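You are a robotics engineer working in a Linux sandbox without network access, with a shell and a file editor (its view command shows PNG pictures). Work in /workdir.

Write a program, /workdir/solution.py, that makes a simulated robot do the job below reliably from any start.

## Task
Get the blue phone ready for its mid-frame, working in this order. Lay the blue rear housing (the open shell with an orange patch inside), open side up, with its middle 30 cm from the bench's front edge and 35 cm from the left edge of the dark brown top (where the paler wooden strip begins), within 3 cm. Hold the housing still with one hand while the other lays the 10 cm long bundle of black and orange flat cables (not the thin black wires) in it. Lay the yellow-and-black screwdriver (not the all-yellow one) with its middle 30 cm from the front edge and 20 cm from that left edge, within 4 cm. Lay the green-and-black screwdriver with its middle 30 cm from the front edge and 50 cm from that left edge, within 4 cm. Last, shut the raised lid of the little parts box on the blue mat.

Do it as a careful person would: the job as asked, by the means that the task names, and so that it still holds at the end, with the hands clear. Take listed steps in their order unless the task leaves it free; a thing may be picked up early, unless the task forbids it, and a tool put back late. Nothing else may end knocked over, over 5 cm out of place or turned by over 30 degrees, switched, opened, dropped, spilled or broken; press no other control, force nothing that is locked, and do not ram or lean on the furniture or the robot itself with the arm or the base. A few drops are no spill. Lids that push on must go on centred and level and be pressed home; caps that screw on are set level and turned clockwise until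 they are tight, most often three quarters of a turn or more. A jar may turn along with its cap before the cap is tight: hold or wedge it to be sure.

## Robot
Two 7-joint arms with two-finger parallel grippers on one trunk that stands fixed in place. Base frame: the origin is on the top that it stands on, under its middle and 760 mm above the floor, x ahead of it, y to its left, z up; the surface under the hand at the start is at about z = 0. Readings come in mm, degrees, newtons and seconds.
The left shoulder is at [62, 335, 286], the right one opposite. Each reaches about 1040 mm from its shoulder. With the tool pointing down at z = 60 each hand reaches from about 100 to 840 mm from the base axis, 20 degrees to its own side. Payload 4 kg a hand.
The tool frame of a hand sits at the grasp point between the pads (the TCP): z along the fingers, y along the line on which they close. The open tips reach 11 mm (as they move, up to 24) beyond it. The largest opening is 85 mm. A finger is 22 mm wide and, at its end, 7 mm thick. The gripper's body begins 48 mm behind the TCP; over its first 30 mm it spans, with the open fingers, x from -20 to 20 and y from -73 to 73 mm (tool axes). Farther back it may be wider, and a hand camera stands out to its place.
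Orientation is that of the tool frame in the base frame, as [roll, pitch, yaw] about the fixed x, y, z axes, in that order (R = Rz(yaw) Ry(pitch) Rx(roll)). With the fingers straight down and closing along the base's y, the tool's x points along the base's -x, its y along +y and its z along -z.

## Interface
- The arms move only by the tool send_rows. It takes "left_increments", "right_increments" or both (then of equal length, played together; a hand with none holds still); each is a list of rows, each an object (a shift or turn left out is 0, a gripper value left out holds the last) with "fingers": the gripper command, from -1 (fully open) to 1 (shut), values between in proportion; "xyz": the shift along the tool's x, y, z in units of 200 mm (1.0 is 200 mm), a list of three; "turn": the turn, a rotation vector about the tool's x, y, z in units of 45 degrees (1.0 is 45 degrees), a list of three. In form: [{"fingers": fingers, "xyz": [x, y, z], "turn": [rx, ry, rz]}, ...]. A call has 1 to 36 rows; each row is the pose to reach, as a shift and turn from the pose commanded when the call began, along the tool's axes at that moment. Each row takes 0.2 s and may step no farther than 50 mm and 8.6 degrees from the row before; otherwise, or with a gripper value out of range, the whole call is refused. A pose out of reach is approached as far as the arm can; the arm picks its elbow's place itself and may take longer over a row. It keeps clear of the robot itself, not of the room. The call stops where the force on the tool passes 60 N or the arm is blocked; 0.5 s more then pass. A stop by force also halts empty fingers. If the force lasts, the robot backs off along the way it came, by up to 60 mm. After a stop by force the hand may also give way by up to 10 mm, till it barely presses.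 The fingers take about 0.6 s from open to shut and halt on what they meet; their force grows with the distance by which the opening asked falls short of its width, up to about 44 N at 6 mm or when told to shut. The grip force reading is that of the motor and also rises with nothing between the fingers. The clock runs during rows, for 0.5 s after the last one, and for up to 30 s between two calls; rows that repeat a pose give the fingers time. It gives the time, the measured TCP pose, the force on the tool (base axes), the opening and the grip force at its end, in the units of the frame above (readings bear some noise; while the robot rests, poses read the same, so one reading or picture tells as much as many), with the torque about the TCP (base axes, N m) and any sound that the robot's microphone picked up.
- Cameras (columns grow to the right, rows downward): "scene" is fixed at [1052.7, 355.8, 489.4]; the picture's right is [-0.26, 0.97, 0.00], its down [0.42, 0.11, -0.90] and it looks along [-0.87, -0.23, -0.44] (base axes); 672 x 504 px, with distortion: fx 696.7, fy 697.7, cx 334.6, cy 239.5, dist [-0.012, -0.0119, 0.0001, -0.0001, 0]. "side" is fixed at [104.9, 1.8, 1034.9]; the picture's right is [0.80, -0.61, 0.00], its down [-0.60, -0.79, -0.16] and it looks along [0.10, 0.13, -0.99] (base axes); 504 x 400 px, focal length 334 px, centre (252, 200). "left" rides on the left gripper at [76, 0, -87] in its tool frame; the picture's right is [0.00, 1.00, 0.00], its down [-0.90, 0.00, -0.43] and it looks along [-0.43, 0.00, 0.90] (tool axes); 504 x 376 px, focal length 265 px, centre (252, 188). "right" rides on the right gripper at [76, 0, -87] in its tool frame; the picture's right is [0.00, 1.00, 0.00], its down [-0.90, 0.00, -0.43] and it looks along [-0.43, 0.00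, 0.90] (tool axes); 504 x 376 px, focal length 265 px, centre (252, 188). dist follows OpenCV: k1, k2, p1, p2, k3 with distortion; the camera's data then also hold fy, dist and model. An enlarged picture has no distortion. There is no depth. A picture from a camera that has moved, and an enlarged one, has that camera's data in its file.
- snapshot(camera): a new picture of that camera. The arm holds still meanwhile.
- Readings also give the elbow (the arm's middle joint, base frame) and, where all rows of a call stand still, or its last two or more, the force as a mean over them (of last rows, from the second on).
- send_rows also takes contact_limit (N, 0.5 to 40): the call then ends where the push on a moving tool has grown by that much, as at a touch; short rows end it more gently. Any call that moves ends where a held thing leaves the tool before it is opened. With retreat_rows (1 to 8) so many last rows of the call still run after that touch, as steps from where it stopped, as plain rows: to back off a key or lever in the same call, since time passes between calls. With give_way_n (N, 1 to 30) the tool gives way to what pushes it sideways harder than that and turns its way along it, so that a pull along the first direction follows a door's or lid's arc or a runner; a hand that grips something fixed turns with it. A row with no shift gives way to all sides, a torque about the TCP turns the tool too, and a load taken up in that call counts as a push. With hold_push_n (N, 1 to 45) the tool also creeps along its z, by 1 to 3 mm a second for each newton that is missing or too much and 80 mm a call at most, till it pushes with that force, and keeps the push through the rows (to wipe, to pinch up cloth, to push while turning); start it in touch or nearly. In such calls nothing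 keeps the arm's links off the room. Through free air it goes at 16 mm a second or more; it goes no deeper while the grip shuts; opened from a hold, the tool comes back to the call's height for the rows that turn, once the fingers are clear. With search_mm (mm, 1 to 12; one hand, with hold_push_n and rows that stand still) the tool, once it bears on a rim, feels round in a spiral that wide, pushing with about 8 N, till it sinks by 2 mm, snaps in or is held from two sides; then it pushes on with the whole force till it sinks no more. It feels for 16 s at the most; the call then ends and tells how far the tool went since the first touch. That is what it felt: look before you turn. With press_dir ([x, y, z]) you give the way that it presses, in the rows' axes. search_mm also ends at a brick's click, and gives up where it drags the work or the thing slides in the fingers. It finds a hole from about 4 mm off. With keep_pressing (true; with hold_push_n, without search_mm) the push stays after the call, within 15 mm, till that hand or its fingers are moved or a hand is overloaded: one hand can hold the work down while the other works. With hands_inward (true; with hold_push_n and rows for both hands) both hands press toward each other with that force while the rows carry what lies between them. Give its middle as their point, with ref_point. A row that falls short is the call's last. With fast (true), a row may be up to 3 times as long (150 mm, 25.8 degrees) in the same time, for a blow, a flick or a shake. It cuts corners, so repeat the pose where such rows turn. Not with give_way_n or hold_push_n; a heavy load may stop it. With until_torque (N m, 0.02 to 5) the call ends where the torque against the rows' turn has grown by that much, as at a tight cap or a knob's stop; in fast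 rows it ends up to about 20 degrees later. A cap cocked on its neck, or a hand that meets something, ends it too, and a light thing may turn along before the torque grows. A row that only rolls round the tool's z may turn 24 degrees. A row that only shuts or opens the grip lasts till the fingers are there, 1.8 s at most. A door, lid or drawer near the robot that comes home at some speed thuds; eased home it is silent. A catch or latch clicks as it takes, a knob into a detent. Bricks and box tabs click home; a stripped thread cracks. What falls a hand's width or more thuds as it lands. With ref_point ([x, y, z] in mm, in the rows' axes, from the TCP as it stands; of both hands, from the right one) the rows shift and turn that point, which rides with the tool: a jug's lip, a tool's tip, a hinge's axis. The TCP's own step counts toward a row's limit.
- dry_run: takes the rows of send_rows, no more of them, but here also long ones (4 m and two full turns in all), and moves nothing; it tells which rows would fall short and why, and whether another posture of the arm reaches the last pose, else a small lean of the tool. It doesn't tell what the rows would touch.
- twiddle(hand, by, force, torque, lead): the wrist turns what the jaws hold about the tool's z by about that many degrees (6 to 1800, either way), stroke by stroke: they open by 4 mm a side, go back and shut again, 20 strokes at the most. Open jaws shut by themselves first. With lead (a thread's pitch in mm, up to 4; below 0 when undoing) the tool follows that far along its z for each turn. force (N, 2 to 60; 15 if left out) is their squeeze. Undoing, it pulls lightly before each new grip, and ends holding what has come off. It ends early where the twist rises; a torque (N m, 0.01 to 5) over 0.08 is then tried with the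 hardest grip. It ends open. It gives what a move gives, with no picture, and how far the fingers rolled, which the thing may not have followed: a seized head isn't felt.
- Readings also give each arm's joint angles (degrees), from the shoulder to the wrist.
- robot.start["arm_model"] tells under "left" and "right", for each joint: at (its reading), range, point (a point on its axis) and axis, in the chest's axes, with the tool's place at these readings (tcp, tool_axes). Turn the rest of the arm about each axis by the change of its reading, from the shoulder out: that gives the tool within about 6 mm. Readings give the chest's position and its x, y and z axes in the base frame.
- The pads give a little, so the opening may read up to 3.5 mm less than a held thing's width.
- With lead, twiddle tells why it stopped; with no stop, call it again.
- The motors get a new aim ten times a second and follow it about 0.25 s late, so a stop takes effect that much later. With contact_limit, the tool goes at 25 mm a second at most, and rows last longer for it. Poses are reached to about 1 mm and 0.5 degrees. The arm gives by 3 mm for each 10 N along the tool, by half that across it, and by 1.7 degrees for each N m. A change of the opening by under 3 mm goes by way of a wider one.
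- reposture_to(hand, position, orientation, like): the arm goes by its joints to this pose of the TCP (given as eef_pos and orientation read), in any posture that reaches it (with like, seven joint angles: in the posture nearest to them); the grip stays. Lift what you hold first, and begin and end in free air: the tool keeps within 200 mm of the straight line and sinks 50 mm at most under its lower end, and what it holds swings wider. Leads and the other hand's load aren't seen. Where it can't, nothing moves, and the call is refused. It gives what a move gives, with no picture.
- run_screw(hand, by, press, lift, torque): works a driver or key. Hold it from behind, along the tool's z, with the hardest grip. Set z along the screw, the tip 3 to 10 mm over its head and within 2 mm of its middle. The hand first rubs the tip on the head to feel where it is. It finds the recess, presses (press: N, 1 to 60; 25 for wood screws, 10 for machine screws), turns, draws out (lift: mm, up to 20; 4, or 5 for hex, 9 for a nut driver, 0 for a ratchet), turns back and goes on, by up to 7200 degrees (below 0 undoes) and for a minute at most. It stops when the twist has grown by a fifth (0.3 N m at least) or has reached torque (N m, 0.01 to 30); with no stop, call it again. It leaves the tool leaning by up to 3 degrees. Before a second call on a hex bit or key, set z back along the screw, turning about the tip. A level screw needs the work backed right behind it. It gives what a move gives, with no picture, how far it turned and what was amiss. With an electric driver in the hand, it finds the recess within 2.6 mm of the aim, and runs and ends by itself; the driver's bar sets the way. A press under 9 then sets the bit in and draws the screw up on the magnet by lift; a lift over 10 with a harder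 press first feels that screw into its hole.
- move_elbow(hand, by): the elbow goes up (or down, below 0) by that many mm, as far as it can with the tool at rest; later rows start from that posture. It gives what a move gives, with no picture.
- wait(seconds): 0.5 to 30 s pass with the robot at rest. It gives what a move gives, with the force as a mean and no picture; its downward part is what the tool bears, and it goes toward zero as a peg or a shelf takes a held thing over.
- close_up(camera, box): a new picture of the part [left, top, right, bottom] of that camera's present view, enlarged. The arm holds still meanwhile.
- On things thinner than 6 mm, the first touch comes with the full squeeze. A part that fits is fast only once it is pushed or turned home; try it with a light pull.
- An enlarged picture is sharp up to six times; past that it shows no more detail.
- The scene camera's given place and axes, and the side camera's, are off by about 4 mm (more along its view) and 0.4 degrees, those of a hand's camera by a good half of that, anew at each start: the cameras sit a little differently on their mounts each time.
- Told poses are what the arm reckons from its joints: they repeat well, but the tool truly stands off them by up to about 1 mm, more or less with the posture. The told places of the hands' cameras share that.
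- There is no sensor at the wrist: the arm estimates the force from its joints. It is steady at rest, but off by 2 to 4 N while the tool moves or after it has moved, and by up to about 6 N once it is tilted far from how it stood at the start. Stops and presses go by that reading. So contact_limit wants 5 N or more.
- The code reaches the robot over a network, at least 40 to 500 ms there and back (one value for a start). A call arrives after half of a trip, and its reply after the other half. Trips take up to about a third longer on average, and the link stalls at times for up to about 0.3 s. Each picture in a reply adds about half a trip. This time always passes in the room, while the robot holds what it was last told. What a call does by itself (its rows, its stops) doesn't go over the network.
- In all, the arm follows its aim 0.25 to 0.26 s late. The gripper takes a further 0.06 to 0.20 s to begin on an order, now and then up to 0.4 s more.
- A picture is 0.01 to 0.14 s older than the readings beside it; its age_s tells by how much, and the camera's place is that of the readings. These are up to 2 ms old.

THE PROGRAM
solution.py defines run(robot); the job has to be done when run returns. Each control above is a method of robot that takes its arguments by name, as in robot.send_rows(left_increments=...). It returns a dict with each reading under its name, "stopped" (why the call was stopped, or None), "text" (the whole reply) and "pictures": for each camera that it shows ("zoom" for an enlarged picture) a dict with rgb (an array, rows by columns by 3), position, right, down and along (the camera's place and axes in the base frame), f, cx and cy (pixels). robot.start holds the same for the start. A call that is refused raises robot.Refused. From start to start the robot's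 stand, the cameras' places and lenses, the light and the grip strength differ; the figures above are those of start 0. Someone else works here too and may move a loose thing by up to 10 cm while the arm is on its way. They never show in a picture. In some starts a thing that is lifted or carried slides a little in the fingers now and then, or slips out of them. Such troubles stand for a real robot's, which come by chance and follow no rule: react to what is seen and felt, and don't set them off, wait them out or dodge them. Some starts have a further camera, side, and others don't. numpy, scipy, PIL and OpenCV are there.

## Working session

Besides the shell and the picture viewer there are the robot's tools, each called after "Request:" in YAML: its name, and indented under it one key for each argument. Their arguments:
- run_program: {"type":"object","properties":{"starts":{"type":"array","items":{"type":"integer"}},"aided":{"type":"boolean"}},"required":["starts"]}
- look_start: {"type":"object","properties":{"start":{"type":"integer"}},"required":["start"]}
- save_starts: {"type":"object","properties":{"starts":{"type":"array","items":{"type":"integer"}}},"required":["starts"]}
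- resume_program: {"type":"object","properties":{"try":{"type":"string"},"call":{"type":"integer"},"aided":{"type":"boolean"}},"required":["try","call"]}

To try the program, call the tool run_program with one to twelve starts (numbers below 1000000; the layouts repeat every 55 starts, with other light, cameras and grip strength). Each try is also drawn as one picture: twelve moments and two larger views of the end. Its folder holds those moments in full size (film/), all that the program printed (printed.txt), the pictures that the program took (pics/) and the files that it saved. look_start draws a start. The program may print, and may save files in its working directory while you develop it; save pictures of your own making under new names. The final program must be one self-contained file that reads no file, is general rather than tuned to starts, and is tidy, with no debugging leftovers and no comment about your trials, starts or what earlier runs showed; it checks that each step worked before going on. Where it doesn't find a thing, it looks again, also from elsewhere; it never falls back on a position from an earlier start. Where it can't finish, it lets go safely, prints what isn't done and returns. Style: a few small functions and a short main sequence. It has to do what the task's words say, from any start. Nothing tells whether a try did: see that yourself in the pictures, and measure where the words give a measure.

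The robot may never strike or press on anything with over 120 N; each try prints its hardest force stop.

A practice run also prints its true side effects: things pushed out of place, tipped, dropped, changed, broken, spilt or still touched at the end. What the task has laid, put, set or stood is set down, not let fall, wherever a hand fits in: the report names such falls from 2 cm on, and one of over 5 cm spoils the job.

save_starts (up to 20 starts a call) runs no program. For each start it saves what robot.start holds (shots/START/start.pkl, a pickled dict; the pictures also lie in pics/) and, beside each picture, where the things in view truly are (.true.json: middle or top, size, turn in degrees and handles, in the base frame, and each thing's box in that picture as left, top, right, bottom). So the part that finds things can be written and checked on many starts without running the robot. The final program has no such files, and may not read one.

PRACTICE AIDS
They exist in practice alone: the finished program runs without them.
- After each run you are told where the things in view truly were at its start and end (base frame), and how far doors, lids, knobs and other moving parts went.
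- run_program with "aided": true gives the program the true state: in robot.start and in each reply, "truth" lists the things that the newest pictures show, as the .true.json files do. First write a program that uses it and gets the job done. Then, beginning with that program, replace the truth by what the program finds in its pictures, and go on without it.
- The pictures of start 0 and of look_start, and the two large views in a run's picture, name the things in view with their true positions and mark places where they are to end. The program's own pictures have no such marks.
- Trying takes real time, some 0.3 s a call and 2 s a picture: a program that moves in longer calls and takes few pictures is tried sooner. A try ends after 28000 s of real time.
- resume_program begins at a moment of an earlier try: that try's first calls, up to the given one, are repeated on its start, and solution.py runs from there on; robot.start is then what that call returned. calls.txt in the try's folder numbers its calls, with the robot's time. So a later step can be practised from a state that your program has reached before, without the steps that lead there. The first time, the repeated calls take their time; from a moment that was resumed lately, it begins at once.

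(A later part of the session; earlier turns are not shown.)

```bash
cd /workdir && cat dev/build.sh && wc -l dev/p*.py && cat dev/p1_head.py dev/p2_see.py dev/p2_things.py
```

```text
cd /workdir
cat dev/p1_head.py dev/p2_see.py dev/p2_things.py dev/p3_hand.py dev/p4_job.py > dev/final.py
if [ "$1" = log ]; then cat dev/final.py dev/p9_log.py > solution.py; else cp dev/final.py solution.py; fi
python3 -m py_compile solution.py && wc -l solution.py
   43 dev/p1_head.py
   49 dev/p2_aided.py
  103 dev/p2_see.py
   62 dev/p2_things.py
  177 dev/p3_hand.py
  311 dev/p4_job.py
   34 dev/p8_test.py
   85 dev/p9_log.py
  864 total
"""Gets the blue phone ready for its mid-frame, with two arms and their hand cameras.

Lengths are in mm and angles in degrees, in the robot's base frame. A thing's pose is (x, y, z, yaw).
A hand's heading is the direction in which its camera stands out from the fingers; its lean is the
horizontal vector that tells which way, and by how many degrees, the wrist leans from upright.
"""
from contextlib import suppress
from dataclasses import dataclass
from itertools import product
from operator import itemgetter

import cv2
import numpy as np
from scipy.spatial.transform import Rotation

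UP = np.array([0.0, 0.0, 1.0])
UPRIGHT = np.zeros(3)


class Upset(Exception):
    """A step did not go as meant and has to be begun again."""


def wrap(angle):
    return (angle + 180.0) % 360.0 - 180.0


def unit(angle):
    return np.array([np.cos(np.radians(angle)), np.sin(np.radians(angle)), 0.0])


def bearing(vector):
    return np.degrees(np.arctan2(vector[1], vector[0]))


def flat(vector):
    return np.array([vector[0], vector[1], 0.0])


def distance(a, b):
    return np.hypot(a[0] - b[0], a[1] - b[1])


# ---------------------------------------------------------------- pictures

def ramp(value, zero, one):
    return np.clip((value - zero) / (one - zero), 0, 1)


def colour_maps(rgb):
    """How well each pixel of a white-balanced picture fits each colour, from 0 to 1."""
    hue, sat, val = cv2.split(cv2.cvtColor(rgb, cv2.COLOR_RGB2HSV))
    chroma = sat * val

    def tint(low, high, least):
        return ramp(hue, low - 3, low + 3) * ramp(hue, high + 3, high - 3) * ramp(chroma, 0.7 * least, 1.3 * least)

    maps = {"mat": tint(182, 211, 0.14) * ramp(sat, 0.3, 0.5), "navy": tint(211, 240, 0.06) * ramp(sat, 0.1, 0.2),
            "wood": tint(5, 40, 0.045), "tan": tint(20, 66, 0.1) * ramp(val, 0.4, 0.55),
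            "orange": tint(15, 42, 0.18), "yellow": tint(43, 70, 0.2), "green": tint(95, 165, 0.14)}
    maps["black"] = ramp(val, 0.8, 0.5) * ramp(chroma, 0.16, 0.08) * (1 - maps["wood"])
    maps["handle"] = np.minimum(1, maps["black"] + maps["yellow"] + maps["green"])
    maps["flex"] = np.minimum(1, maps["black"] + maps["orange"] + maps["green"])
    maps["bare"] = maps["mat"] + maps["wood"]
    maps["tan"] = np.maximum(maps["tan"], 0.6 * ramp(rgb.min(2), 0.8, 0.92))      # glare washes it out
    return {name: cv2.GaussianBlur(layer, (0, 0), 0.8) for name, layer in maps.items()}


def sample(picture, points, layer):
    """The layer's values where rows of points show in the picture, and whether they are in sight."""
    rays = (points - picture["position"]) @ np.transpose([picture["right"], picture["down"], picture["along"]])
    scale = picture["f"] / np.maximum(rays[..., 2], 1)
    col = np.float32(picture["cx"] - 0.5 + scale * rays[..., 0])
    row = np.float32(picture["cy"] - 0.5 + scale * rays[..., 1])
    return [cv2.remap(image, col, row, cv2.INTER_LINEAR) for image in (layer, picture["clear"])]


def patch(colour, weight, along, across, slope=0.0):
    """A rectangle on a thing that has the colour or, with a negative weight, lacks it."""
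    x, y = np.meshgrid(*(np.linspace(a, b, int(np.clip(abs(b - a) / 3 + 1, 2, 12))) for a, b in (along, across)))
    return colour, weight, np.stack([x, y, slope * x], -1).reshape(-1, 3)


def both_sides(colour, weight, along, across, slope=0.0):
    return [patch(colour, weight, along, side * np.array(across), slope) for side in (1, -1)]


def place_points(poses, points):
    """Where points of a thing lie for each of its poses."""
    x, y, z, yaw = np.atleast_2d(poses).T[..., None]
    cos, sin = np.cos(np.radians(yaw)), np.sin(np.radians(yaw))
    along, across, up = np.transpose(points)
    return np.stack([x + cos * along - sin * across, y + sin * along + cos * across, z + up], -1)


def fit(picture, pattern, poses):
    """How well the picture shows the pattern at each pose, from 0 to 1; no patch can make up for another."""
    logs = []
    for colour, weight, points in pattern:
        value, seen = sample(picture, place_points(poses, points), picture["colours"][colour])
        share = (seen * value + (1 - seen) * 0.25).mean(1)
        logs.append(np.log(0.03 + 0.97 * share if weight > 0 else 1 - 0.8 * share))
    return np.exp(np.average(logs, 0, [abs(weight) for _, weight, _ in pattern]))


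def refine(picture, pattern, pose):
    moves = np.array(list(product((0, -1, 1), (0, -1, 1), (0,), (0, -1, 1))))
    for step in (4, 4, 3, 2, 2, 1, 1, 0.5, 0.5):
        scores = fit(picture, pattern, pose + step * moves)
        pose = pose + step * moves[scores.argmax()]
    return scores.max(), pose


def match(picture, thing):
    """Tries the thing's pattern at every yaw wherever its first colour shows; returns the best fit and its pose."""
    colour, _, points = thing.pattern[0]
    key = points.mean(0, keepdims=True)
    x, y = np.mgrid[-400:400:4, -400:400:4] + picture["position"][:2, None, None]
    spots = np.stack([x, y, np.full_like(x, thing.level + key[0, 2])], -1)
    spots = spots[np.multiply(*sample(picture, spots, picture["colours"][colour])) > 0.5]
    spots = spots[::1 + len(spots) * len(thing.yaws) // 30000]
    if len(spots) == 0:
        return 0.0, None
    poses = np.concatenate([np.c_[spots - place_points([0, 0, 0, yaw], key)[0], np.full(len(spots), yaw)]
                            for yaw in thing.yaws])
    scores, found = fit(picture, thing.pattern, poses), []
    for _ in range(5):
        pose = poses[scores.argmax()]
        found.append(refine(picture, thing.pattern, pose))
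        scores[distance(poses.T, pose) + np.abs(wrap(poses[:, 3] - pose[3])) < 30] = 0
    return max(found, key=itemgetter(0))


def find_edge(picture, layer, centre, normals, half_length):
    """The line within 130 mm of centre across which the layer rises most: the rise, a point on it and its normal."""
    offsets, reach = np.arange(-180, 181)[:, None, None], np.arange(-50, 51)
    kernel = np.sign(reach) * (52 - np.abs(reach))
    found = []
    for normal in normals:
        line = centre + np.arange(-half_length, half_length, 2)[:, None] * unit(normal + 90)
        value, seen = sample(picture, line + offsets * unit(normal), layer)
        profile = (value * seen).sum(1) / (seen.sum(1) + 1e-6)
        in_sight = np.correlate(seen.mean(1) < 0.3, np.ones(len(reach))) == 0
        rises = in_sight * np.correlate(profile, kernel) / kernel.clip(0).sum()
        found.append((rises.max(), centre + (rises.argmax() - 130) * unit(normal), normal))
    return max(found, key=itemgetter(0))


# ---------------------------------------------------------------- the things

@dataclass(eq=False)
class Thing:
    name: str
    pattern: list                   # its look from above, with x along its length
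    level: float                    # the height at which that pattern lies
    sure: float                     # a fit that nothing else on a bench reaches
    yaws: range = range(0, 360, 10)
    opening: float = 85.0           # of the fingers, to take it
    width: tuple = ()               # the least and most that they read when they hold it
    grips: tuple = ()               # the places along it where they can take it, the best first
    side: float = 0.0               # how far to its left those places lie
    gap: float = 1.0                # the room to leave under the fingertips
    pose: np.ndarray = None         # where it was last seen or let go
    misses: int = 0                 # grips on it that have failed in a row


def housing():
    pattern = [patch("tan", 1.5, (30, 54), (-5, 22)), patch("tan", 0.5, (15, 28), (-1, 24)),
               patch("navy", 1.5, (-62, 10), (-28, 28)),
               *both_sides("navy", 2, (-62, 62), (30, 36.5)), *both_sides("navy", -2, (-62, 62), (38.5, 44)),
               patch("navy", 1, (-75, -66), (-24, 24)), patch("navy", -1, (-86, -78), (-24, 24)),
               patch("navy", 1, (60, 75), (-24, 24)), patch("navy", -1, (78, 86), (-24, 24))]
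    return Thing("housing", pattern, level=10, sure=0.68, width=(70, 79), grips=(-32, -16, 0, 16, 32))


def cables():
    pattern = [patch("green", 2, (6.5, 12.5), (-4, 15)),
               patch("green", -1, (-12, 0), (-4, 15)), patch("green", -1, (19, 31), (2, 15)),
               patch("orange", 1, (-31, -21), (-8, -1)), patch("orange", 1, (-20, -5), (-3, 2)),
               patch("black", 1, (-32, 2), (7, 16)), patch("black", 1, (17, 35), (2, 15)),
               patch("flex", 0.5, (32, 42), (-10, -4)), patch("flex", 0.5, (-48, -36), (-11, 2)),
               patch("flex", -1, (-35, 20), (20, 25)), patch("flex", -1, (-13, 3), (-15, -7))]
    return Thing("cable bundle", pattern, level=12, sure=0.74, opening=44, width=(12, 36), grips=(0, 8, -8), side=7)


def screwdriver(colour, back):
    """back is how far the handle's black cap ends behind the middle."""
    cap, neck, sleeve, nose, shaft = np.array([(2, 15), (17, 31), (35, 64), (68, 96), (103, 120)]) - back
    pattern = [patch(colour, 3, sleeve, (-6.5, 6.5)), *both_sides(colour, -1, sleeve, (9.5, 12.5)),
               patch("black", 2, cap, (-6, 6)), patch("black", 1, neck, (-3, 3)),
               patch("handle", 1, nose, (-4, 4)), *both_sides("handle", -1, (cap[0], nose[1]), (9, 12)),
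               patch("handle", -1, (-back - 10, -back - 3), (-5, 5)), patch(colour, -1, shaft, (-3, 3))]
    return Thing(colour + "-and-black screwdriver", pattern, level=10, sure=0.83,
                 opening=38, width=(13, 20), grips=(-14, -22, -6), gap=2.5)


def raised_lid():
    """Its pose is the middle of its hinge; it slopes up and away from the box."""
    pattern = [patch("mat", 2, (4, 39), (-19, 19), 0.78), *both_sides("mat", 0.5, (16, 39), (17, 21), 0.78),
               *both_sides("mat", -1, (18, 44), (25, 31), 0.78), *both_sides("mat", -0.5, (44, 50), (12, 22), 0.78),
               patch("mat", -2, (-44, -5), (-17, 17)), *both_sides("mat", 0.25, (-44, -5), (21, 23))]
    return Thing("raised lid", pattern, level=12, sure=0.9, yaws=range(-20, 21, 10))


SHUT_LID = [patch("mat", 1, (-44, -5), (-17, 17)), patch("mat", -1, (18, 39), (-19, 19), 0.78)]
CABLE_ENDS = [(-52, -8, 0), (-35, 17, 0), (40, 18, 0), (50, -18, 0)]
```

```bash
cd /workdir && cat dev/p3_hand.py
```

```text
# ---------------------------------------------------------------- the hands

WRIST = 310.0                   # from the grasp point back to the wrist
REACH = (270.0, 705.0)          # comfortable distances from shoulder to wrist
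BERTH = 122.0                   # kept between the gripper's axis and the robot's posts
TRAVEL = 110.0                  # an empty hand at this height clears all that lies on the mat


def attitude(heading, lean):
    tilt = Rotation.from_rotvec(np.cross(UP, lean), degrees=True)
    return tilt * Rotation.from_euler("xz", [180, heading], degrees=True)


def backward(lean):
    """The direction from the fingertips to the wrist."""
    cos, sin, _ = unit(np.linalg.norm(lean))
    return sin * unit(bearing(lean)) + cos * UP


def tip_reach(opening):
    """How far the fingertips stand out beyond the grasp point."""
    return 24.0 - 13.0 * (np.clip(opening, 0, 85) / 85.0) ** 2.6


class Hand:
    def __init__(self, robot, side):
        self.robot, self.side = robot, side
        shoulders = {arm: np.add(robot.start["arm_model"][arm]["point"][1], robot.start["chest position"])
                     for arm in ("left", "right")}
        self.shoulder, self.posts = shoulders[side], [*shoulders.values(), np.zeros(3)]
        self.mirror = -1 if side == "left" else 1
        self.fingers, self.load = -1.0, None
        self.gains, self.camera_error = np.ones(3), 0.0
        self.read(robot.start)

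    def read(self, reply):
        self.pos = np.array(reply[self.side + "_eef_pos"], float)
        self.rot = Rotation.from_euler("xyz", reply[self.side + "_orientation"], degrees=True)
        self.opening, self.joints = reply[self.side + "_gripper_width"], reply[self.side + "_joint angles"]
        back = -self.rot.apply(UP)
        self.lean = unit(bearing(back)) * np.degrees(np.arccos(min(1.0, back[2])))
        heading = bearing((attitude(0, UPRIGHT) * attitude(0, self.lean).inv() * self.rot).apply([1, 0, 0]))
        unwound = bearing(self.wrist(self.pos, self.lean)) + self.mirror * self.joints[6]
        self.heading = unwound + wrap(heading - unwound)

    def wrist(self, pos, lean):
        """The wrist's place as seen from the shoulder."""
        return pos + WRIST * backward(lean) - self.shoulder

    def eased(self, pos, lean):
        """The lean nearest to the given one that keeps the wrist within reach and the gripper off the posts."""
        outward = unit(bearing(self.wrist(pos, lean)))
        for _ in range(80):
            reach, body = np.linalg.norm(self.wrist(pos, lean)), pos + 100 * backward(lean)
            urges = [unit(bearing(body - post)) for post in self.posts if distance(body, post) < BERTH]
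            if not REACH[0] <= reach <= REACH[1]:
                urges.append(outward * np.sign(REACH[0] - reach))
            if not urges:
                break
            lean = lean + 0.5 * sum(urges)
        return lean

    def strain(self, pos, heading, lean):
        """How awkward a pose is for the arm."""
        eased = self.eased(pos, lean)
        roll = abs(wrap(heading - bearing(self.wrist(pos, eased))))
        camera = pos + attitude(heading, eased).apply([90, 0, -90])
        crowding = sum(max(0, BERTH - distance(camera, post)) for post in self.posts)
        return 4 * np.linalg.norm(eased - lean) + np.linalg.norm(lean) + crowding + max(0, roll - 130) + 0.02 * roll

    def follow(self, poses, **options):
        """Goes through (position, rotation) pairs; tells whether a touch ended the way."""
        for first in range(0, len(poses), 30):
            back = self.rot.inv()
            rows = [{"fingers": self.fingers,
                     "xyz": (back.apply(pos - self.pos) / 200).tolist(),
                     "turn": ((back * rot).as_rotvec(degrees=True) / 45).tolist()}
                    for pos, rot in poses[first:first + 30]]
            try:
                reply = self.robot.send_rows(**{self.side + "_increments": rows}, **options)
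            except self.robot.Refused as refusal:
                raise Upset(refusal) from None
            self.read(reply)
            if reply["stopped"] and "as much as was asked" in reply["stopped"]:
                return True
            if reply["stopped"]:
                raise Upset(reply["stopped"])
        return False

    def move(self, pos, heading, lean=UPRIGHT):
        """Goes straight through free air, rolling the way round that the last joint allows."""
        pos = np.array(pos, float)
        ahead = bearing(self.wrist(pos, self.eased(pos, lean)))
        start, end = np.r_[self.pos, self.lean, self.heading], np.r_[pos, lean, ahead + wrap(heading - ahead)]
        way = np.linspace(start, end, 40)
        way[1:, 3:6] = [self.eased(state[:3], state[3:6]) for state in way[1:]]
        steps = np.diff(way, axis=0)
        turns = np.linalg.norm(steps[:, 3:6], axis=1) + np.abs(steps[:, 6])
        rows = np.r_[0, np.cumsum(np.maximum(np.linalg.norm(steps[:, :3], axis=1) / 30, turns / 5))]
        marks = np.append(np.linspace(0, rows[-1], int(rows[-1]) + 2)[1:], rows[-1])
        states = np.transpose([np.interp(marks, rows, column) for column in way.T])
        poses = [(state[:3], attitude(state[6], state[3:6])) for state in states]
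        self.follow(poses)
        if np.linalg.norm(self.pos - pos) > 6 or (self.rot.inv() * poses[-1][1]).magnitude() > 0.07:
            raise Upset(f"the {self.side} hand can't reach {pos.round()}")

    def slide(self, pos, step=20.0, **options):
        """Goes straight to pos without turning."""
        count = int(np.linalg.norm(pos - self.pos) / step) + 1
        return self.follow([(at, self.rot) for at in np.linspace(self.pos, pos, count + 1)[1:]], **options)

    def rise(self, height):
        if self.pos[2] < height - 3:
            self.slide(flat(self.pos) + height * UP)

    def tip_height(self):
        cos, sin, _ = unit(np.linalg.norm(self.lean))
        return self.pos[2] - tip_reach(self.opening) * cos - 11 * sin

    def touch_down(self, place):
        """Sinks over place until the fingers or their load bear on something; a high touch has to be felt twice."""
        for _ in range(3):
            start = self.tip_height()
            heights = np.r_[np.arange(start, 20, -4), np.arange(min(start, 20), -12, -1.5)]
            poses = [(flat(place) + (self.pos[2] - start + height) * UP, self.rot) for height in heights]
            if not self.follow(poses, contact_limit=6):
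                raise Upset(f"the {self.side} hand felt nothing under it")
            if self.tip_height() < 12 or self.tip_height() > start - 2:
                break

    def jaws(self, opening):
        fingers = float(np.clip(1 - opening / 42.5, -1, 1))
        if fingers != self.fingers or abs(opening - self.opening) > 3:
            self.fingers = fingers
            self.follow([(self.pos, self.rot)] * 4)

    def park(self):
        """Goes out of the way, and there untwists the upper arm so that no joint is left near its end."""
        self.rise(TRAVEL)
        home = [380, 530, 300] if self.side == "left" else [300, -170, 300]
        if np.linalg.norm(self.pos - home) > 5:
            self.move(home, 30)
        if abs(self.joints[2]) > 30:
            with suppress(self.robot.Refused):
                self.read(self.robot.reposture_to(hand=self.side, position=home, orientation=[180, 0, 30],
                                                  like=[33 * self.mirror, 5, 0, 105, 0, 75, 0]))

    def look(self):
        """A white-balanced picture with its colour maps and the part of it that the fingers leave clear."""
        picture = dict(self.robot.snapshot(camera=self.side)["pictures"][self.side])
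        picture["rgb"] = np.float32(np.minimum(picture["rgb"] * self.gains / 255, 1))
        picture["position"] = picture["position"] - self.rot.apply([0, self.camera_error, 0])
        row, col = np.indices(picture["rgb"].shape[:2])
        between = np.abs(col - picture["cx"]) < picture["f"] * (self.opening / 2 - 1) / 125
        picture["clear"] = np.float32((row < 205) | (between & (row < 340)))
        picture["colours"] = colour_maps(picture["rgb"])
        return picture

    def view(self, pos, heading=0.0, lean=UPRIGHT):
        self.rise(TRAVEL)
        self.move(pos, heading, lean)
        self.jaws(85)
        return self.look()

    def calibrate(self):
        """Takes the camera's white from the shut fingers' grey pads, and its sideways error from their seam."""
        self.jaws(0)
        picture = self.look()
        strip, off = picture["rgb"][226:250].mean(0), np.abs(np.arange(-20, 21))
        pads, seam, sides = (off >= 4) & (off <= 9), off <= 1, (off >= 15) & (off <= 18)
        kernel = 2 * pads / pads.sum() - seam / seam.sum() - sides / sides.sum()
        first = int(picture["cx"]) - 20
        col = first + np.correlate(strip.mean(1), kernel, "same")[first:first + 41].argmax()
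        grey = strip[col - 20:col + 21][pads].mean(0)
        self.gains, self.camera_error = grey.max() / grey, (col + 0.5 - picture["cx"]) * 115 / picture["f"]
```

```bash
cd /workdir && cat dev/p4_job.py; echo ------; cat dev/p8_test.py; echo -----; cat dev/p9_log.py
```

```text
# ---------------------------------------------------------------- finding

VIEWS = [(x, y, 230) for y in (190, -10, 330) for x in (420, 520, 610, 330, 250, 190)]
DOUBT = 0.1                     # a fit may be this much poorer where the thing is expected, or fits nowhere better
GROOVE = 5.0                    # between the brown top and the paler strip


def find_bench(left, right):
    """Finds the top's front and left edges; returns the place at given distances from the two."""
    for shift in (0, 40, -30):
        picture = right.view([150 + shift, -140, 330], 0, 25 * unit(0))
        red, green, _ = np.log(cv2.split(picture["rgb"] + 0.03))
        redder, front, inward = find_edge(picture, red - green, np.array([-120, -150, 0]), np.arange(-8, 8.1, 0.5), 80)
        near_left = front + 350 * unit(inward) + (440 - front[1]) * unit(inward + 90)
        picture = left.view([300 + shift, 470, 270], 10, 10 * unit(10))
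        paler, strip, _ = find_edge(picture, picture["colours"]["wood"] * picture["rgb"][..., 1], near_left, [inward + 90], 55)
        if redder > 0.04 and paler > 0.05:
            return lambda depth, across: strip + (depth - 350) * unit(inward) - (across + GROOVE) * unit(inward + 90)
    raise Upset("can't see the edges of the bench")


def spot(picture, thing):
    """Tells whether the picture shows the thing, and notes where."""
    score, pose = match(picture, thing)
    seen = score > thing.sure or (score > thing.sure - DOUBT and distance(pose, thing.pose) < 25)
    if seen:
        thing.pose = pose
    return seen


def find(hand, thing):
    """Looks for the thing where it last was, then all over the bench."""
    last = [] if thing.pose is None else [flat(thing.pose) + [dx, 0, 170] for dx in (20, 70)]
    found = []
    for place in last + VIEWS:
        if np.linalg.norm(hand.eased(np.array(place), UPRIGHT)) < 28:
            found.append(match(hand.view(place), thing))
            if found[-1][0] > thing.sure:
                break
    score, pose = max(found, key=itemgetter(0))
    if score < thing.sure - DOUBT:
        raise Upset(f"can't see the {thing.name}")
    thing.pose = pose


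# ---------------------------------------------------------------- picking and laying

def grip_point(thing, along):
    return flat(place_points(thing.pose, [(along, thing.side, 0)])[0, 0])


def best_way(hand, thing, along):
    """The strain, heading and pitch of the hand's easiest way to take the thing."""
    pos, yaw = grip_point(thing, along) + 25 * UP, thing.pose[3]
    return min((hand.strain(pos, heading, pitch * unit(heading)), heading, pitch)
               for heading, pitch in product((yaw, yaw + 180), (0, 8, -8, 16, -16, 24, -24)))


def choose_grip(picture, hand, thing):
    """The place along the thing with the barest room for the fingers; after a miss, the next best."""
    def cost(along):
        across = thing.opening / 2 + np.array([-3, 9])
        prints = [patch("bare", 1, (along - 12, along + 12), thing.side + side * across) for side in (1, -1)]
        return 0.03 * thing.grips.index(along) + best_way(hand, thing, along)[0] / 200 - fit(picture, prints, thing.pose)[0]

    return sorted(thing.grips, key=cost)[thing.misses % len(thing.grips)]


def line_up(hand, thing):
    """Brings the open fingers just over the thing, looking again until it stays put."""
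    along, height = thing.grips[0], TRAVEL
    for _ in range(8):
        _, heading, pitch = best_way(hand, thing, along)
        hand.rise(height)
        hand.move(grip_point(thing, along) + height * UP, heading, pitch * unit(heading))
        hand.jaws(85 if height == TRAVEL else thing.opening)
        picture, before = hand.look(), thing.pose
        if not spot(picture, thing):
            find(hand, thing)
            height = TRAVEL
            continue
        shift, turn = distance(thing.pose, before), abs(wrap(thing.pose[3] - before[3]))
        if height < TRAVEL and shift < 6 and turn < 5:
            return grip_point(thing, along), pitch
        if max(shift, turn) > 25:
            height = TRAVEL
        elif height == TRAVEL:
            along, height = choose_grip(picture, hand, thing), tip_reach(thing.opening) + 38
    raise Upset(f"can't line up with the {thing.name}")


def check_grip(hand):
    if not hand.load.width[0] <= hand.opening <= hand.load.width[1]:
        raise Upset(f"the fingers don't hold the {hand.load.name}")


def close_on(hand, thing, place):
    """Feels for what the thing lies on, shuts the fingers just above that and checks their width."""
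    thing.misses += 1
    hand.touch_down(place)
    growth = (tip_reach(np.mean(thing.width)) - tip_reach(hand.opening)) * backward(hand.lean)[2]
    hand.slide(place + (hand.pos[2] + growth + thing.gap) * UP)
    hand.load = thing
    hand.jaws(0)
    check_grip(hand)


def pick(hand, thing):
    """Lifts the thing; returns the grasp point as seen from its middle, along and across the hand, and the pitch."""
    place, pitch = line_up(hand, thing)
    close_on(hand, thing, place)
    hand.slide(hand.pos + 36 * UP, step=10)
    check_grip(hand)
    thing.misses = 0
    offset = place - flat(thing.pose)
    return offset @ unit(hand.heading), offset @ unit(hand.heading + 90), pitch


def release(hand):
    thing = hand.load
    thing.pose = np.append(hand.pos, thing.pose[3])
    hand.jaws(max(thing.opening, hand.opening + 4))
    hand.load = None
    hand.rise(TRAVEL)


def put(hand, goal, heading, grip):
    """Carries the load low to goal, sets it down and lets go."""
    along, across, pitch = grip
    place, thing = goal + along * unit(heading) + across * unit(heading + 90), hand.load
    hand.move(place + hand.pos[2] * UP, heading, pitch * unit(heading))
    check_grip(hand)
    hand.touch_down(place)
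    release(hand)
    thing.pose[:2] = goal[:2]


def fetch(hand, other, thing, free_place):
    """Finds and lifts the thing; where the hand can't get at it well, the other hand first brings it to a free place."""
    other.park()
    find(hand, thing)
    strain, others = (min(best_way(arm, thing, along)[0] for along in thing.grips) for arm in (hand, other))
    if strain > max(40, others):
        hand.park()
        put(other, free_place, 0.0, pick(other, thing))
        other.park()
        find(hand, thing)
    return pick(hand, thing)


def let_go(hand):
    """Sets down whatever the hand still holds, where it is, and draws back."""
    for gently in (True, True, False):
        try:
            hand.read(hand.robot.wait(seconds=1))
            if hand.load is not None:
                if gently and hand.opening > 5:
                    hand.touch_down(hand.pos)
                release(hand)
            hand.park()
            return
        except Upset as trouble:
            print("While drawing back:", trouble)


# ---------------------------------------------------------------- the job

HOUSING_YAW = -15.0             # leaves room for both hands at the housing


def hold(right, shell):
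    """Grips the housing by its far end, leaning well away from it; returns the direction of that end."""
    right.move(flat(shell.pose) + 200 * unit(HOUSING_YAW) + [0, -100, 200], HOUSING_YAW + 160, 30 * unit(HOUSING_YAW))
    right.jaws(85)
    for height in (90, 45):
        before, axis = shell.pose, unit(HOUSING_YAW + skew(shell))
        right.move(flat(before) + 52 * axis + height * UP, bearing(-axis), 55 * axis)
        if not spot(right.look(), shell) or distance(shell.pose, before) > 12:
            raise Upset("the housing is not where it was")
    close_on(right, shell, flat(shell.pose) + 52 * axis)
    shell.misses = 0
    return axis


def lay_inside(left, right, bundle, shell, free_place):
    """The left hand brings the bundle round from the left and lays it in the housing while the right holds that."""
    grip = fetch(left, right, bundle, free_place)
    height = left.pos[2] * UP
    left.move(flat(shell.pose) + 230 * unit(HOUSING_YAW + 55) + height, HOUSING_YAW + 250, grip[2] * unit(HOUSING_YAW + 250))
    axis = hold(right, shell)
    middle, aside = flat(shell.pose) - 8 * axis, np.cross(UP, axis)
    left.move(middle + 100 * aside + height, bearing(-axis) + 20)
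    right.read(right.robot.wait(seconds=0.5))
    check_grip(right)
    put(left, middle, bearing(-axis), grip)
    left.move(middle + 100 * aside + 200 * UP, bearing(-axis) + 40)
    left.park()
    centre = shell.pose
    release(right)
    shell.pose = centre


def pusher(hinge, angle):
    """Where the shut, upright fingers stand when they have pushed the lid to this angle."""
    cos, sin, _ = unit(angle)
    out, up = (-57 * cos, 57 * sin - 12) if angle > 90 else (-45 * cos, 45 * sin + 2 * cos)
    return hinge[:3] + (out + 11 + 2 * sin) * unit(hinge[3]) + (up + tip_reach(0)) * UP


def shut(left, right, lid):
    """Pushes the lid over from behind with shut fingers, presses it home and checks by touch and sight."""
    right.park()
    if lid.pose is None:
        find(left, lid)
    above = flat(lid.pose) + 140 * UP
    spot(left.view(above), lid)
    behind = pusher(lid.pose, 142) + 16 * unit(lid.pose[3])
    left.jaws(0)
    left.move(behind + 50 * UP, lid.pose[3])
    arc = [(pusher(lid.pose, angle), left.rot) for angle in range(142, 8, -4)]
    if left.slide(behind, contact_limit=8) or left.follow(arc, contact_limit=12):
        raise Upset("something is in the lid's way")
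    left.touch_down(left.pos)
    left.follow([(left.pos, left.rot)] * 10, hold_push_n=24)
    if left.tip_height() > lid.level + 4 or fit(left.view(above), SHUT_LID, lid.pose)[0] < 0.8:
        raise Upset("the lid is not shut")
    left.park()


def skew(shell):
    """How far the housing's length is turned from the way it is meant to lie."""
    return wrap(2 * (shell.pose[3] - HOUSING_YAW)) / 2


def lies_inside(bundle, shell):
    ends = place_points(bundle.pose, CABLE_ENDS)[0] - shell.pose[:3]
    return np.abs(ends @ unit(shell.pose[3])).max() < 76 and np.abs(ends @ unit(shell.pose[3] + 90)).max() < 36


@dataclass(eq=False)
class Step:
    words: str
    act: callable
    thing: Thing = None             # what to look at afterwards,
    holds: callable = None          # and whether it then lies right
    done: bool = False
    tries: int = 0


def plan(left, right, place):
    shell, bundle, lid = housing(), cables(), raised_lid()
    yellow, green = screwdriver("yellow", 61), screwdriver("green", 67)
    free_place = place(325, 500)

    def laying(thing, goal, heading, within, also=lambda: True):
        return Step(f"lay the {thing.name}", lambda: put(right, goal, heading, fetch(right, left, thing, free_place)),
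                    thing, lambda: distance(thing.pose, goal) < within and also())

    return [laying(shell, place(300, 350), HOUSING_YAW, 18, lambda: abs(skew(shell)) < 20),
            Step("lay the cable bundle in the housing", lambda: lay_inside(left, right, bundle, shell, free_place),
                 bundle, lambda: lies_inside(bundle, shell)),
            laying(yellow, place(305, 205), -15.0, 22),
            laying(green, place(300, 500), 15.0, 25),
            Step("shut the lid", lambda: shut(left, right, lid))]


def review(right, steps, middle):
    """Looks at all that has been laid, from elsewhere too if need be, and reopens the steps that don't hold."""
    unseen = laid = [step for step in steps if step.done and step.thing]
    for offset in ([10, 0, 200], [60, -70, 160], [60, 70, 160]):
        if unseen:
            picture = right.view(middle + offset)
            unseen = [step for step in unseen if not spot(picture, step.thing)]
    for step in laid:
        step.done = step not in unseen and step.holds()


def work(left, right, steps, middle):
    """Always takes up the first step that isn't done, until none is left or one has failed too often."""
    for _ in range(30):
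        try:
            review(right, steps, middle)
            step = next((step for step in steps if not step.done), None)
            if step is None or step.tries == 6:
                return
            step.tries += 1
            step.act()
            step.done = True
        except Upset as trouble:
            print("Trouble:", trouble)
            let_go(left)
            let_go(right)


def run(robot):
    left, right = Hand(robot, "left"), Hand(robot, "right")
    try:
        for hand in (left, right):
            hand.rise(270)
            hand.park()
            hand.calibrate()
        place = find_bench(left, right)
    except Upset as trouble:
        print("Nothing is done:", trouble)
        return
    steps = plan(left, right, place)
    work(left, right, steps, place(300, 350))
    let_go(left)
    let_go(right)
    undone = [step.words for step in steps if not step.done]
    print("Not done: " + "; ".join(undone) if undone else "The job is done.")
------


# ---- test harness: the robot first strews things to awkward places, then does the job
SCENES = {478: [(0, 0, (55, 120), -15), (1, 1, (70, 215), 20)],
          528: [(0, 0, (95, 50), -15), (2, 2, (70, 215), 30), (3, 3, (60, -140), 60)],
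          492: [(1, 1, (30, 150), 60), (2, 2, (190, 370), 80)],
          514: [(1, 0, (130, 205), -15), (1, 1, (215, -20), 100), (3, 3, (-20, 170), 20)],
          }


def _run(robot):
    left, right = Hand(robot, "left"), Hand(robot, "right")
    for hand in (left, right):
        hand.rise(270)
        hand.park()
        hand.calibrate()
    place = find_bench(left, right)
    steps = plan(left, right, place)
    for done, which, at, heading in SCENES[int(round(robot.start["left_eef_pos"][0]))]:
        work(left, right, steps[:done], place(300, 350))
        thing = steps[which].thing
        before = thing.pose
        print("SCENE", thing.name, at)
        hand, other = (left, right) if which == 1 and at[1] > 100 or at[1] > 300 else (right, left)
        try:
            put(hand, np.array([*at, 0.0]), heading, fetch(hand, other, thing, place(325, 500)))
        except Upset as trouble:
            print("SCENE trouble", trouble)
        let_go(hand)
        thing.pose = before
    work(left, right, steps, place(300, 350))
    let_go(left)
    let_go(right)
    print("undone", [step.words for step in steps if not step.done])
-----


# ---- development logging
import builtins, pickle
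_log = []


def print(*a):
    _log.append(" ".join(str(x) for x in a))
    if not isinstance(a[0], int) and not str(a[0]).startswith("   "):
        builtins.print(*a)


class Logged:
    def __init__(self):
        self.truth = self.truth0 = None
        self.n = 0
        self.known = {}

    def bind(self, robot):
        self.robot, self.start, self.Refused = robot, robot.start, robot.Refused
        self.truth = self.truth0 = robot.start.get("truth")
        self.shots = []
        return self

    def note(self, out):
        if "truth" in out and out["pictures"]:
            self.truth = out["truth"]
            for t in self.truth:
                if t["name"] in ("blue rear housing", "flex cable bundle", "yellow precision screwdriver", "green precision screwdriver", "left mat lid"):
                    now = (t["centre"], t.get("yaw", t.get("now")), t.get("tilt"))
                    old = self.known.get(t["name"])
                    if old is None or np.abs(np.subtract(now[0], old[0])).max() > 1.5 or abs(now[1] - old[1]) > 0.4 + (t.get("now") is None):
                        print("      truth", t["name"], *now)
                        self.known[t["name"]] = now

    def __getattr__(self, name):
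        def call(**kw):
            self.n += 1
            out = getattr(self.robot, name)(**kw)
            if name in ("snapshot", "close_up"):
                side = kw["camera"]
                print(self.n, name, side)
                keep = {k: v for k, v in out.items() if k != "text"}
                keep["pictures"] = {c: dict(p, rgb=cv2.imencode(".png", p["rgb"])[1]) for c, p in out["pictures"].items()}
                keep["call"], keep["camera"], keep["state"] = self.n, side, getattr(self, "state", None)
                self.shots.append(keep)
            else:
                self.state = {k: v for k, v in out.items() if k not in ("text", "pictures", "truth")}
                side = kw.get("hand") or ("left" if "left_increments" in kw else "right")
                extra = [l[:150] for l in out["text"].split("\n") if not l.startswith(("left_", "right_", "chest", "clock")) and "joints allow" not in l]
                extra = ["touch" if "as much as was asked" in e else e for e in extra]
                print(self.n, f"{out['clock']:.0f}s", side[0].upper(), out[side + "_eef_pos"], np.round(out[side + "_orientation"]).astype(int).tolist(), "F", np.round(out[side + "_force"]).astype(int).tolist(),
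                      "w", out[side + "_gripper_width"], "q", np.round(out[side + "_joint angles"]).astype(int).tolist(), *extra)
            self.note(out)
            return out
        return call


LOG = Logged()
_match = match
TRUE = {"housing": "blue rear housing", "cable bundle": "flex cable bundle", "yellow-and-black screwdriver": "yellow precision screwdriver",
        "green-and-black screwdriver": "green precision screwdriver", "raised lid": "left mat lid"}


def match(picture, thing):
    score, pose = _match(picture, thing)
    t = [t for t in LOG.truth or [] if t["name"] == TRUE[thing.name]]
    err = ""
    if t and pose is not None:
        t = t[0]
        q = np.array([t["pivot"][0], t["centre"][1], 12, 0] if "pivot" in t else t["centre"] + [t["yaw"]], float)
        d = (pose - q)[:3]
        err = f"err {d @ unit(q[3]):.1f} {d @ unit(q[3] + 90):.1f} {wrap(pose[3] - q[3]):.1f}"
    print("      match", thing.name[:7], f"{score:.2f}", "LOW" * int(score < thing.sure), None if pose is None else pose[[0, 1, 3]].round(), err)
    return score, pose
_run = run


def run(robot):
    try:
        _run(LOG.bind(robot))
    finally:
        open("log.txt", "w").write("\n".join(_log) + "\n")
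        pickle.dump({"shots": LOG.shots, "truth0": LOG.truth0}, open("shots.pkl", "wb"))
```

```bash
cd /workdir && ls runs | tail -20; for d in runs/016*; do echo == $d; cat $d/printed.txt | cut -c1-220 | head -40; done
```

```text
013_start16
013_start17
013_start18
013_start7
013_start9
014_start16
014_start19
014_start20
014_start21
014_start22
014_start23
014_start24
014_start25
014_start26
014_start33
015_start23
016_start0
016_start3
016_start6
016_start9
== runs/016_start0
SCENE housing (55, 120)
SCENE trouble stopped in row 8 (right hand): the held thing left the tool; the commanded pose is now the measured one
SCENE cable bundle (70, 215)
While drawing back: the left hand can't reach [380. 530. 300.]
While drawing back: the left hand can't reach [380. 530. 300.]
While drawing back: the left hand can't reach [380. 530. 300.]
Trouble: the right hand can't reach [149. 106. 200.]
While drawing back: the left hand can't reach [380. 530. 300.]
While drawing back: the left hand can't reach [380. 530. 300.]
While drawing back: the left hand can't reach [380. 530. 300.]
Trouble: the right hand can't reach [149. 106. 200.]
While drawing back: the left hand can't reach [380. 530. 300.]
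While drawing back: the left hand can't reach [380. 530. 300.]
While drawing back: the left hand can't reach [380. 530. 300.]
Trouble: the right hand can't reach [149. 106. 200.]
While drawing back: the left hand can't reach [380. 530. 300.]
While drawing back: the left hand can't reach [380. 530. 300.]
While drawing back: the left hand can't reach [380. 530. 300.]
Trouble: the right hand can't reach [149. 106. 200.]
While drawing back: the left hand can't reach [380. 530. 300.]
While drawing back: the left hand can't reach [380. 530. 300.]
While drawing back: the left hand can't reach [380. 530. 300.]
Trouble: the right hand can't reach [149. 106. 200.]
While drawing back: the left hand can't reach [380. 530. 300.]
While drawing back: the left hand can't reach [380. 530. 300.]
While drawing back: the left hand can't reach [380. 530. 300.]
Trouble: the right hand can't reach [149. 106. 200.]
While drawing back: the left hand can't reach [380. 530. 300.]
While drawing back: the left hand can't reach [380. 530. 300.]
While drawing back: the left hand can't reach [380. 530. 300.]
Trouble: the right hand can't reach [149. 106. 200.]
While drawing back: the left hand can't reach [380. 530. 300.]
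While drawing back: the left hand can't reach [380. 530. 300.]
While drawing back: the left hand can't reach [380. 530. 300.]
Trouble: the right hand can't reach [149. 106. 200.]
While drawing back: the left hand can't reach [380. 530. 300.]
While drawing back: the left hand can't reach [380. 530. 300.]
While drawing back: the left hand can't reach [380. 530. 300.]
Trouble: the right hand can't reach [149. 106. 200.]
While drawing back: the left hand can't reach [380. 530. 300.]
== runs/016_start3
SCENE housing (95, 50)
SCENE trouble the right hand felt nothing under it
While drawing back: the right hand felt nothing under it
While drawing back: the right hand felt nothing under it
Trouble: the fingers don't hold the housing
SCENE yellow-and-black screwdriver (70, 215)
SCENE trouble the right hand can't reach [ 89. 226.  65.]
Trouble: the right hand can't reach [106. 222. 110.]
Trouble: the right hand can't reach [105. 222. 110.]
Trouble: the right hand can't reach [105. 222. 110.]
Trouble: the right hand can't reach [105. 222. 110.]
Trouble: the right hand can't reach [105. 222. 110.]
Trouble: the right hand can't reach [105. 222. 110.]
SCENE green-and-black screwdriver (60, -140)
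undone ['lay the yellow-and-black screwdriver', 'lay the green-and-black screwdriver', 'shut the lid']
== runs/016_start6
SCENE cable bundle (30, 150)
SCENE yellow-and-black screwdriver (190, 370)
Trouble: the right hand can't reach [110. 373. 110.]
While drawing back: the right hand can't reach [ 300. -170.  300.]
While drawing back: the right hand can't reach [ 300. -170.  300.]
While drawing back: the right hand can't reach [ 300. -170.  300.]
Trouble: the right hand can't reach [152. 105. 200.]
While drawing back: the right hand can't reach [ 300. -170.  300.]
While drawing back: the right hand can't reach [ 300. -170.  300.]
While drawing back: the right hand can't reach [ 300. -170.  300.]
Trouble: the right hand can't reach [152. 105. 200.]
While drawing back: the right hand can't reach [ 300. -170.  300.]
While drawing back: the right hand can't reach [ 300. -170.  300.]
While drawing back: the right hand can't reach [ 300. -170.  300.]
Trouble: the right hand can't reach [152. 105. 200.]
While drawing back: the right hand can't reach [ 300. -170.  300.]
While drawing back: the right hand can't reach [ 300. -170.  300.]
While drawing back: the right hand can't reach [ 300. -170.  300.]
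Trouble: the right hand can't reach [152. 105. 200.]
While drawing back: the right hand can't reach [ 300. -170.  300.]
While drawing back: the right hand can't reach [ 300. -170.  300.]
While drawing back: the right hand can't reach [ 300. -170.  300.]
Trouble: the right hand can't reach [152. 105. 200.]
While drawing back: the right hand can't reach [ 300. -170.  300.]
While drawing back: the right hand can't reach [ 300. -170.  300.]
While drawing back: the right hand can't reach [ 300. -170.  300.]
Trouble: the right hand can't reach [152. 105. 200.]
While drawing back: the right hand can't reach [ 300. -170.  300.]
While drawing back: the right hand can't reach [ 300. -170.  300.]
While drawing back: the right hand can't reach [ 300. -170.  300.]
Trouble: the right hand can't reach [152. 105. 200.]
While drawing back: the right hand can't reach [ 300. -170.  300.]
While drawing back: the right hand can't reach [ 300. -170.  300.]
While drawing back: the right hand can't reach [ 300. -170.  300.]
Trouble: the right hand can't reach [152. 105. 200.]
While drawing back: the right hand can't reach [ 300. -170.  300.]
While drawing back: the right hand can't reach [ 300. -170.  300.]
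While drawing back: the right hand can't reach [ 300. -170.  300.]
Trouble: the right hand can't reach [152. 105. 200.]
While drawing back: the right hand can't reach [ 300. -170.  300.]
== runs/016_start9
SCENE housing (130, 205)
SCENE cable bundle (215, -20)
SCENE trouble stopped in row 2 (right hand): the held thing left the tool; the commanded pose is now the measured one
SCENE green-and-black screwdriver (-20, 170)
Trouble: the right hand can't reach [130. -46.  63.]
While drawing back: the right hand felt nothing under it
While drawing back: the right hand felt nothing under it
Trouble: the left hand can't reach [45. 66. 60.]
Trouble: the left hand can't reach [46. 66. 60.]
Trouble: the left hand can't reach [45. 66. 60.]
Trouble: the left hand can't reach [45. 66. 60.]
Trouble: the left hand can't reach [45. 66. 60.]
undone ['lay the green-and-black screwdriver', 'shut the lid']
```

```bash
cd /workdir && cat dev/kin.py; cat dev/sumlog.py; cp -r dev dev_backup_1
```

```text
import pickle, numpy as np
from scipy.spatial.transform import Rotation as Rot
from scipy.optimize import least_squares
ST=pickle.load(open('/workdir/shots/0/start.pkl','rb'))
CH=np.array(ST['chest position'])
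def fk(side,q):
    m=ST['arm_model'][side]
    R=np.eye(3); t=np.zeros(3); pts=[]
    for a,p,q0,qi in zip(m['axis'],m['point'],m['at'],q):
        a=np.array(a);p=np.array(p)
        pts.append(R@p+t+CH)
        Ri=Rot.from_rotvec(a/np.linalg.norm(a)*np.radians(qi-q0)).as_matrix()
        t=t+R@(p-Ri@p); R=R@Ri
    return R@np.array(m['tcp'])+t+CH, R@np.array(m['tool_axes']).T, np.array(pts)
def att(h,lean=(0,0)):
    return Rot.from_rotvec([-lean[1],lean[0],0],degrees=True)*Rot.from_euler('xz',[180,h],degrees=True)
def ik(side,p,R,q0=None):
    Rm=R.as_matrix()
    if q0 is None:
        sh=np.array([60,330 if side=='left' else -330]); w=np.array(p)-310*Rm[:,2]
        az=np.degrees(np.arctan2(w[1]-sh[1],w[0]-sh[0])); sg=-1 if side=='left' else 1
        h=np.degrees(np.arctan2(Rm[1,0],Rm[0,0]))
        q0=[sg*az,30,0,90,0,60,sg*((h-az+180)%360-180)]
    def res(q):
        a,B,_=fk(side,q)
        return np.r_[a-p,300*Rot.from_matrix(B@Rm.T).as_rotvec(),0.02*q[2]]
    s=least_squares(res,q0)
    return s.x,np.abs(s.fun[:6]).max()
if __name__=='__main__':
    print(fk('left',[38.5, 38.9, 47.5, 84.2, -23.9, 94.5, -168.1])[0],'430.8 229.7 219')
    d=lambda a:np.array([np.cos(np.radians(a)),np.sin(np.radians(a))])
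    for G in ([140,110],[190,60],[240,60]):
      for u in (0,-20,-35,-50):
        q,e=ik('right',np.r_[G+70*d(u),20],att(u+180,45*d(u)))
        c=G-20*d(u); r=c-[62,335]; r=r/np.linalg.norm(r)
        q2,e2=ik('left',np.r_[c,20],att(u+180,r*(9 if G[0]==140 else 0)))
        print(G,u,'hold',q.round(),round(e,1),'lay',q2.round(),round(e2,1))
import sys,re,glob
for f in sorted(x for p in sys.argv[1:] for x in glob.glob(p+'/log.txt')):
    L=open(f).read().split('\n'); sc={}
    for l in L:
        m=re.match(r'\s+match (\S+)(?: b)? ?\S* (\d\.\d\d)',l)
        if m: sc.setdefault(m[1],[]).append(float(m[2]))
    print(f[5:-8],' '.join(f'{k[:4]} {min(v):.2f}/{len(v)}' for k,v in sc.items()),'| troubles',sum(l.startswith('Trouble') for l in L),'|',L[-2][:40])
```

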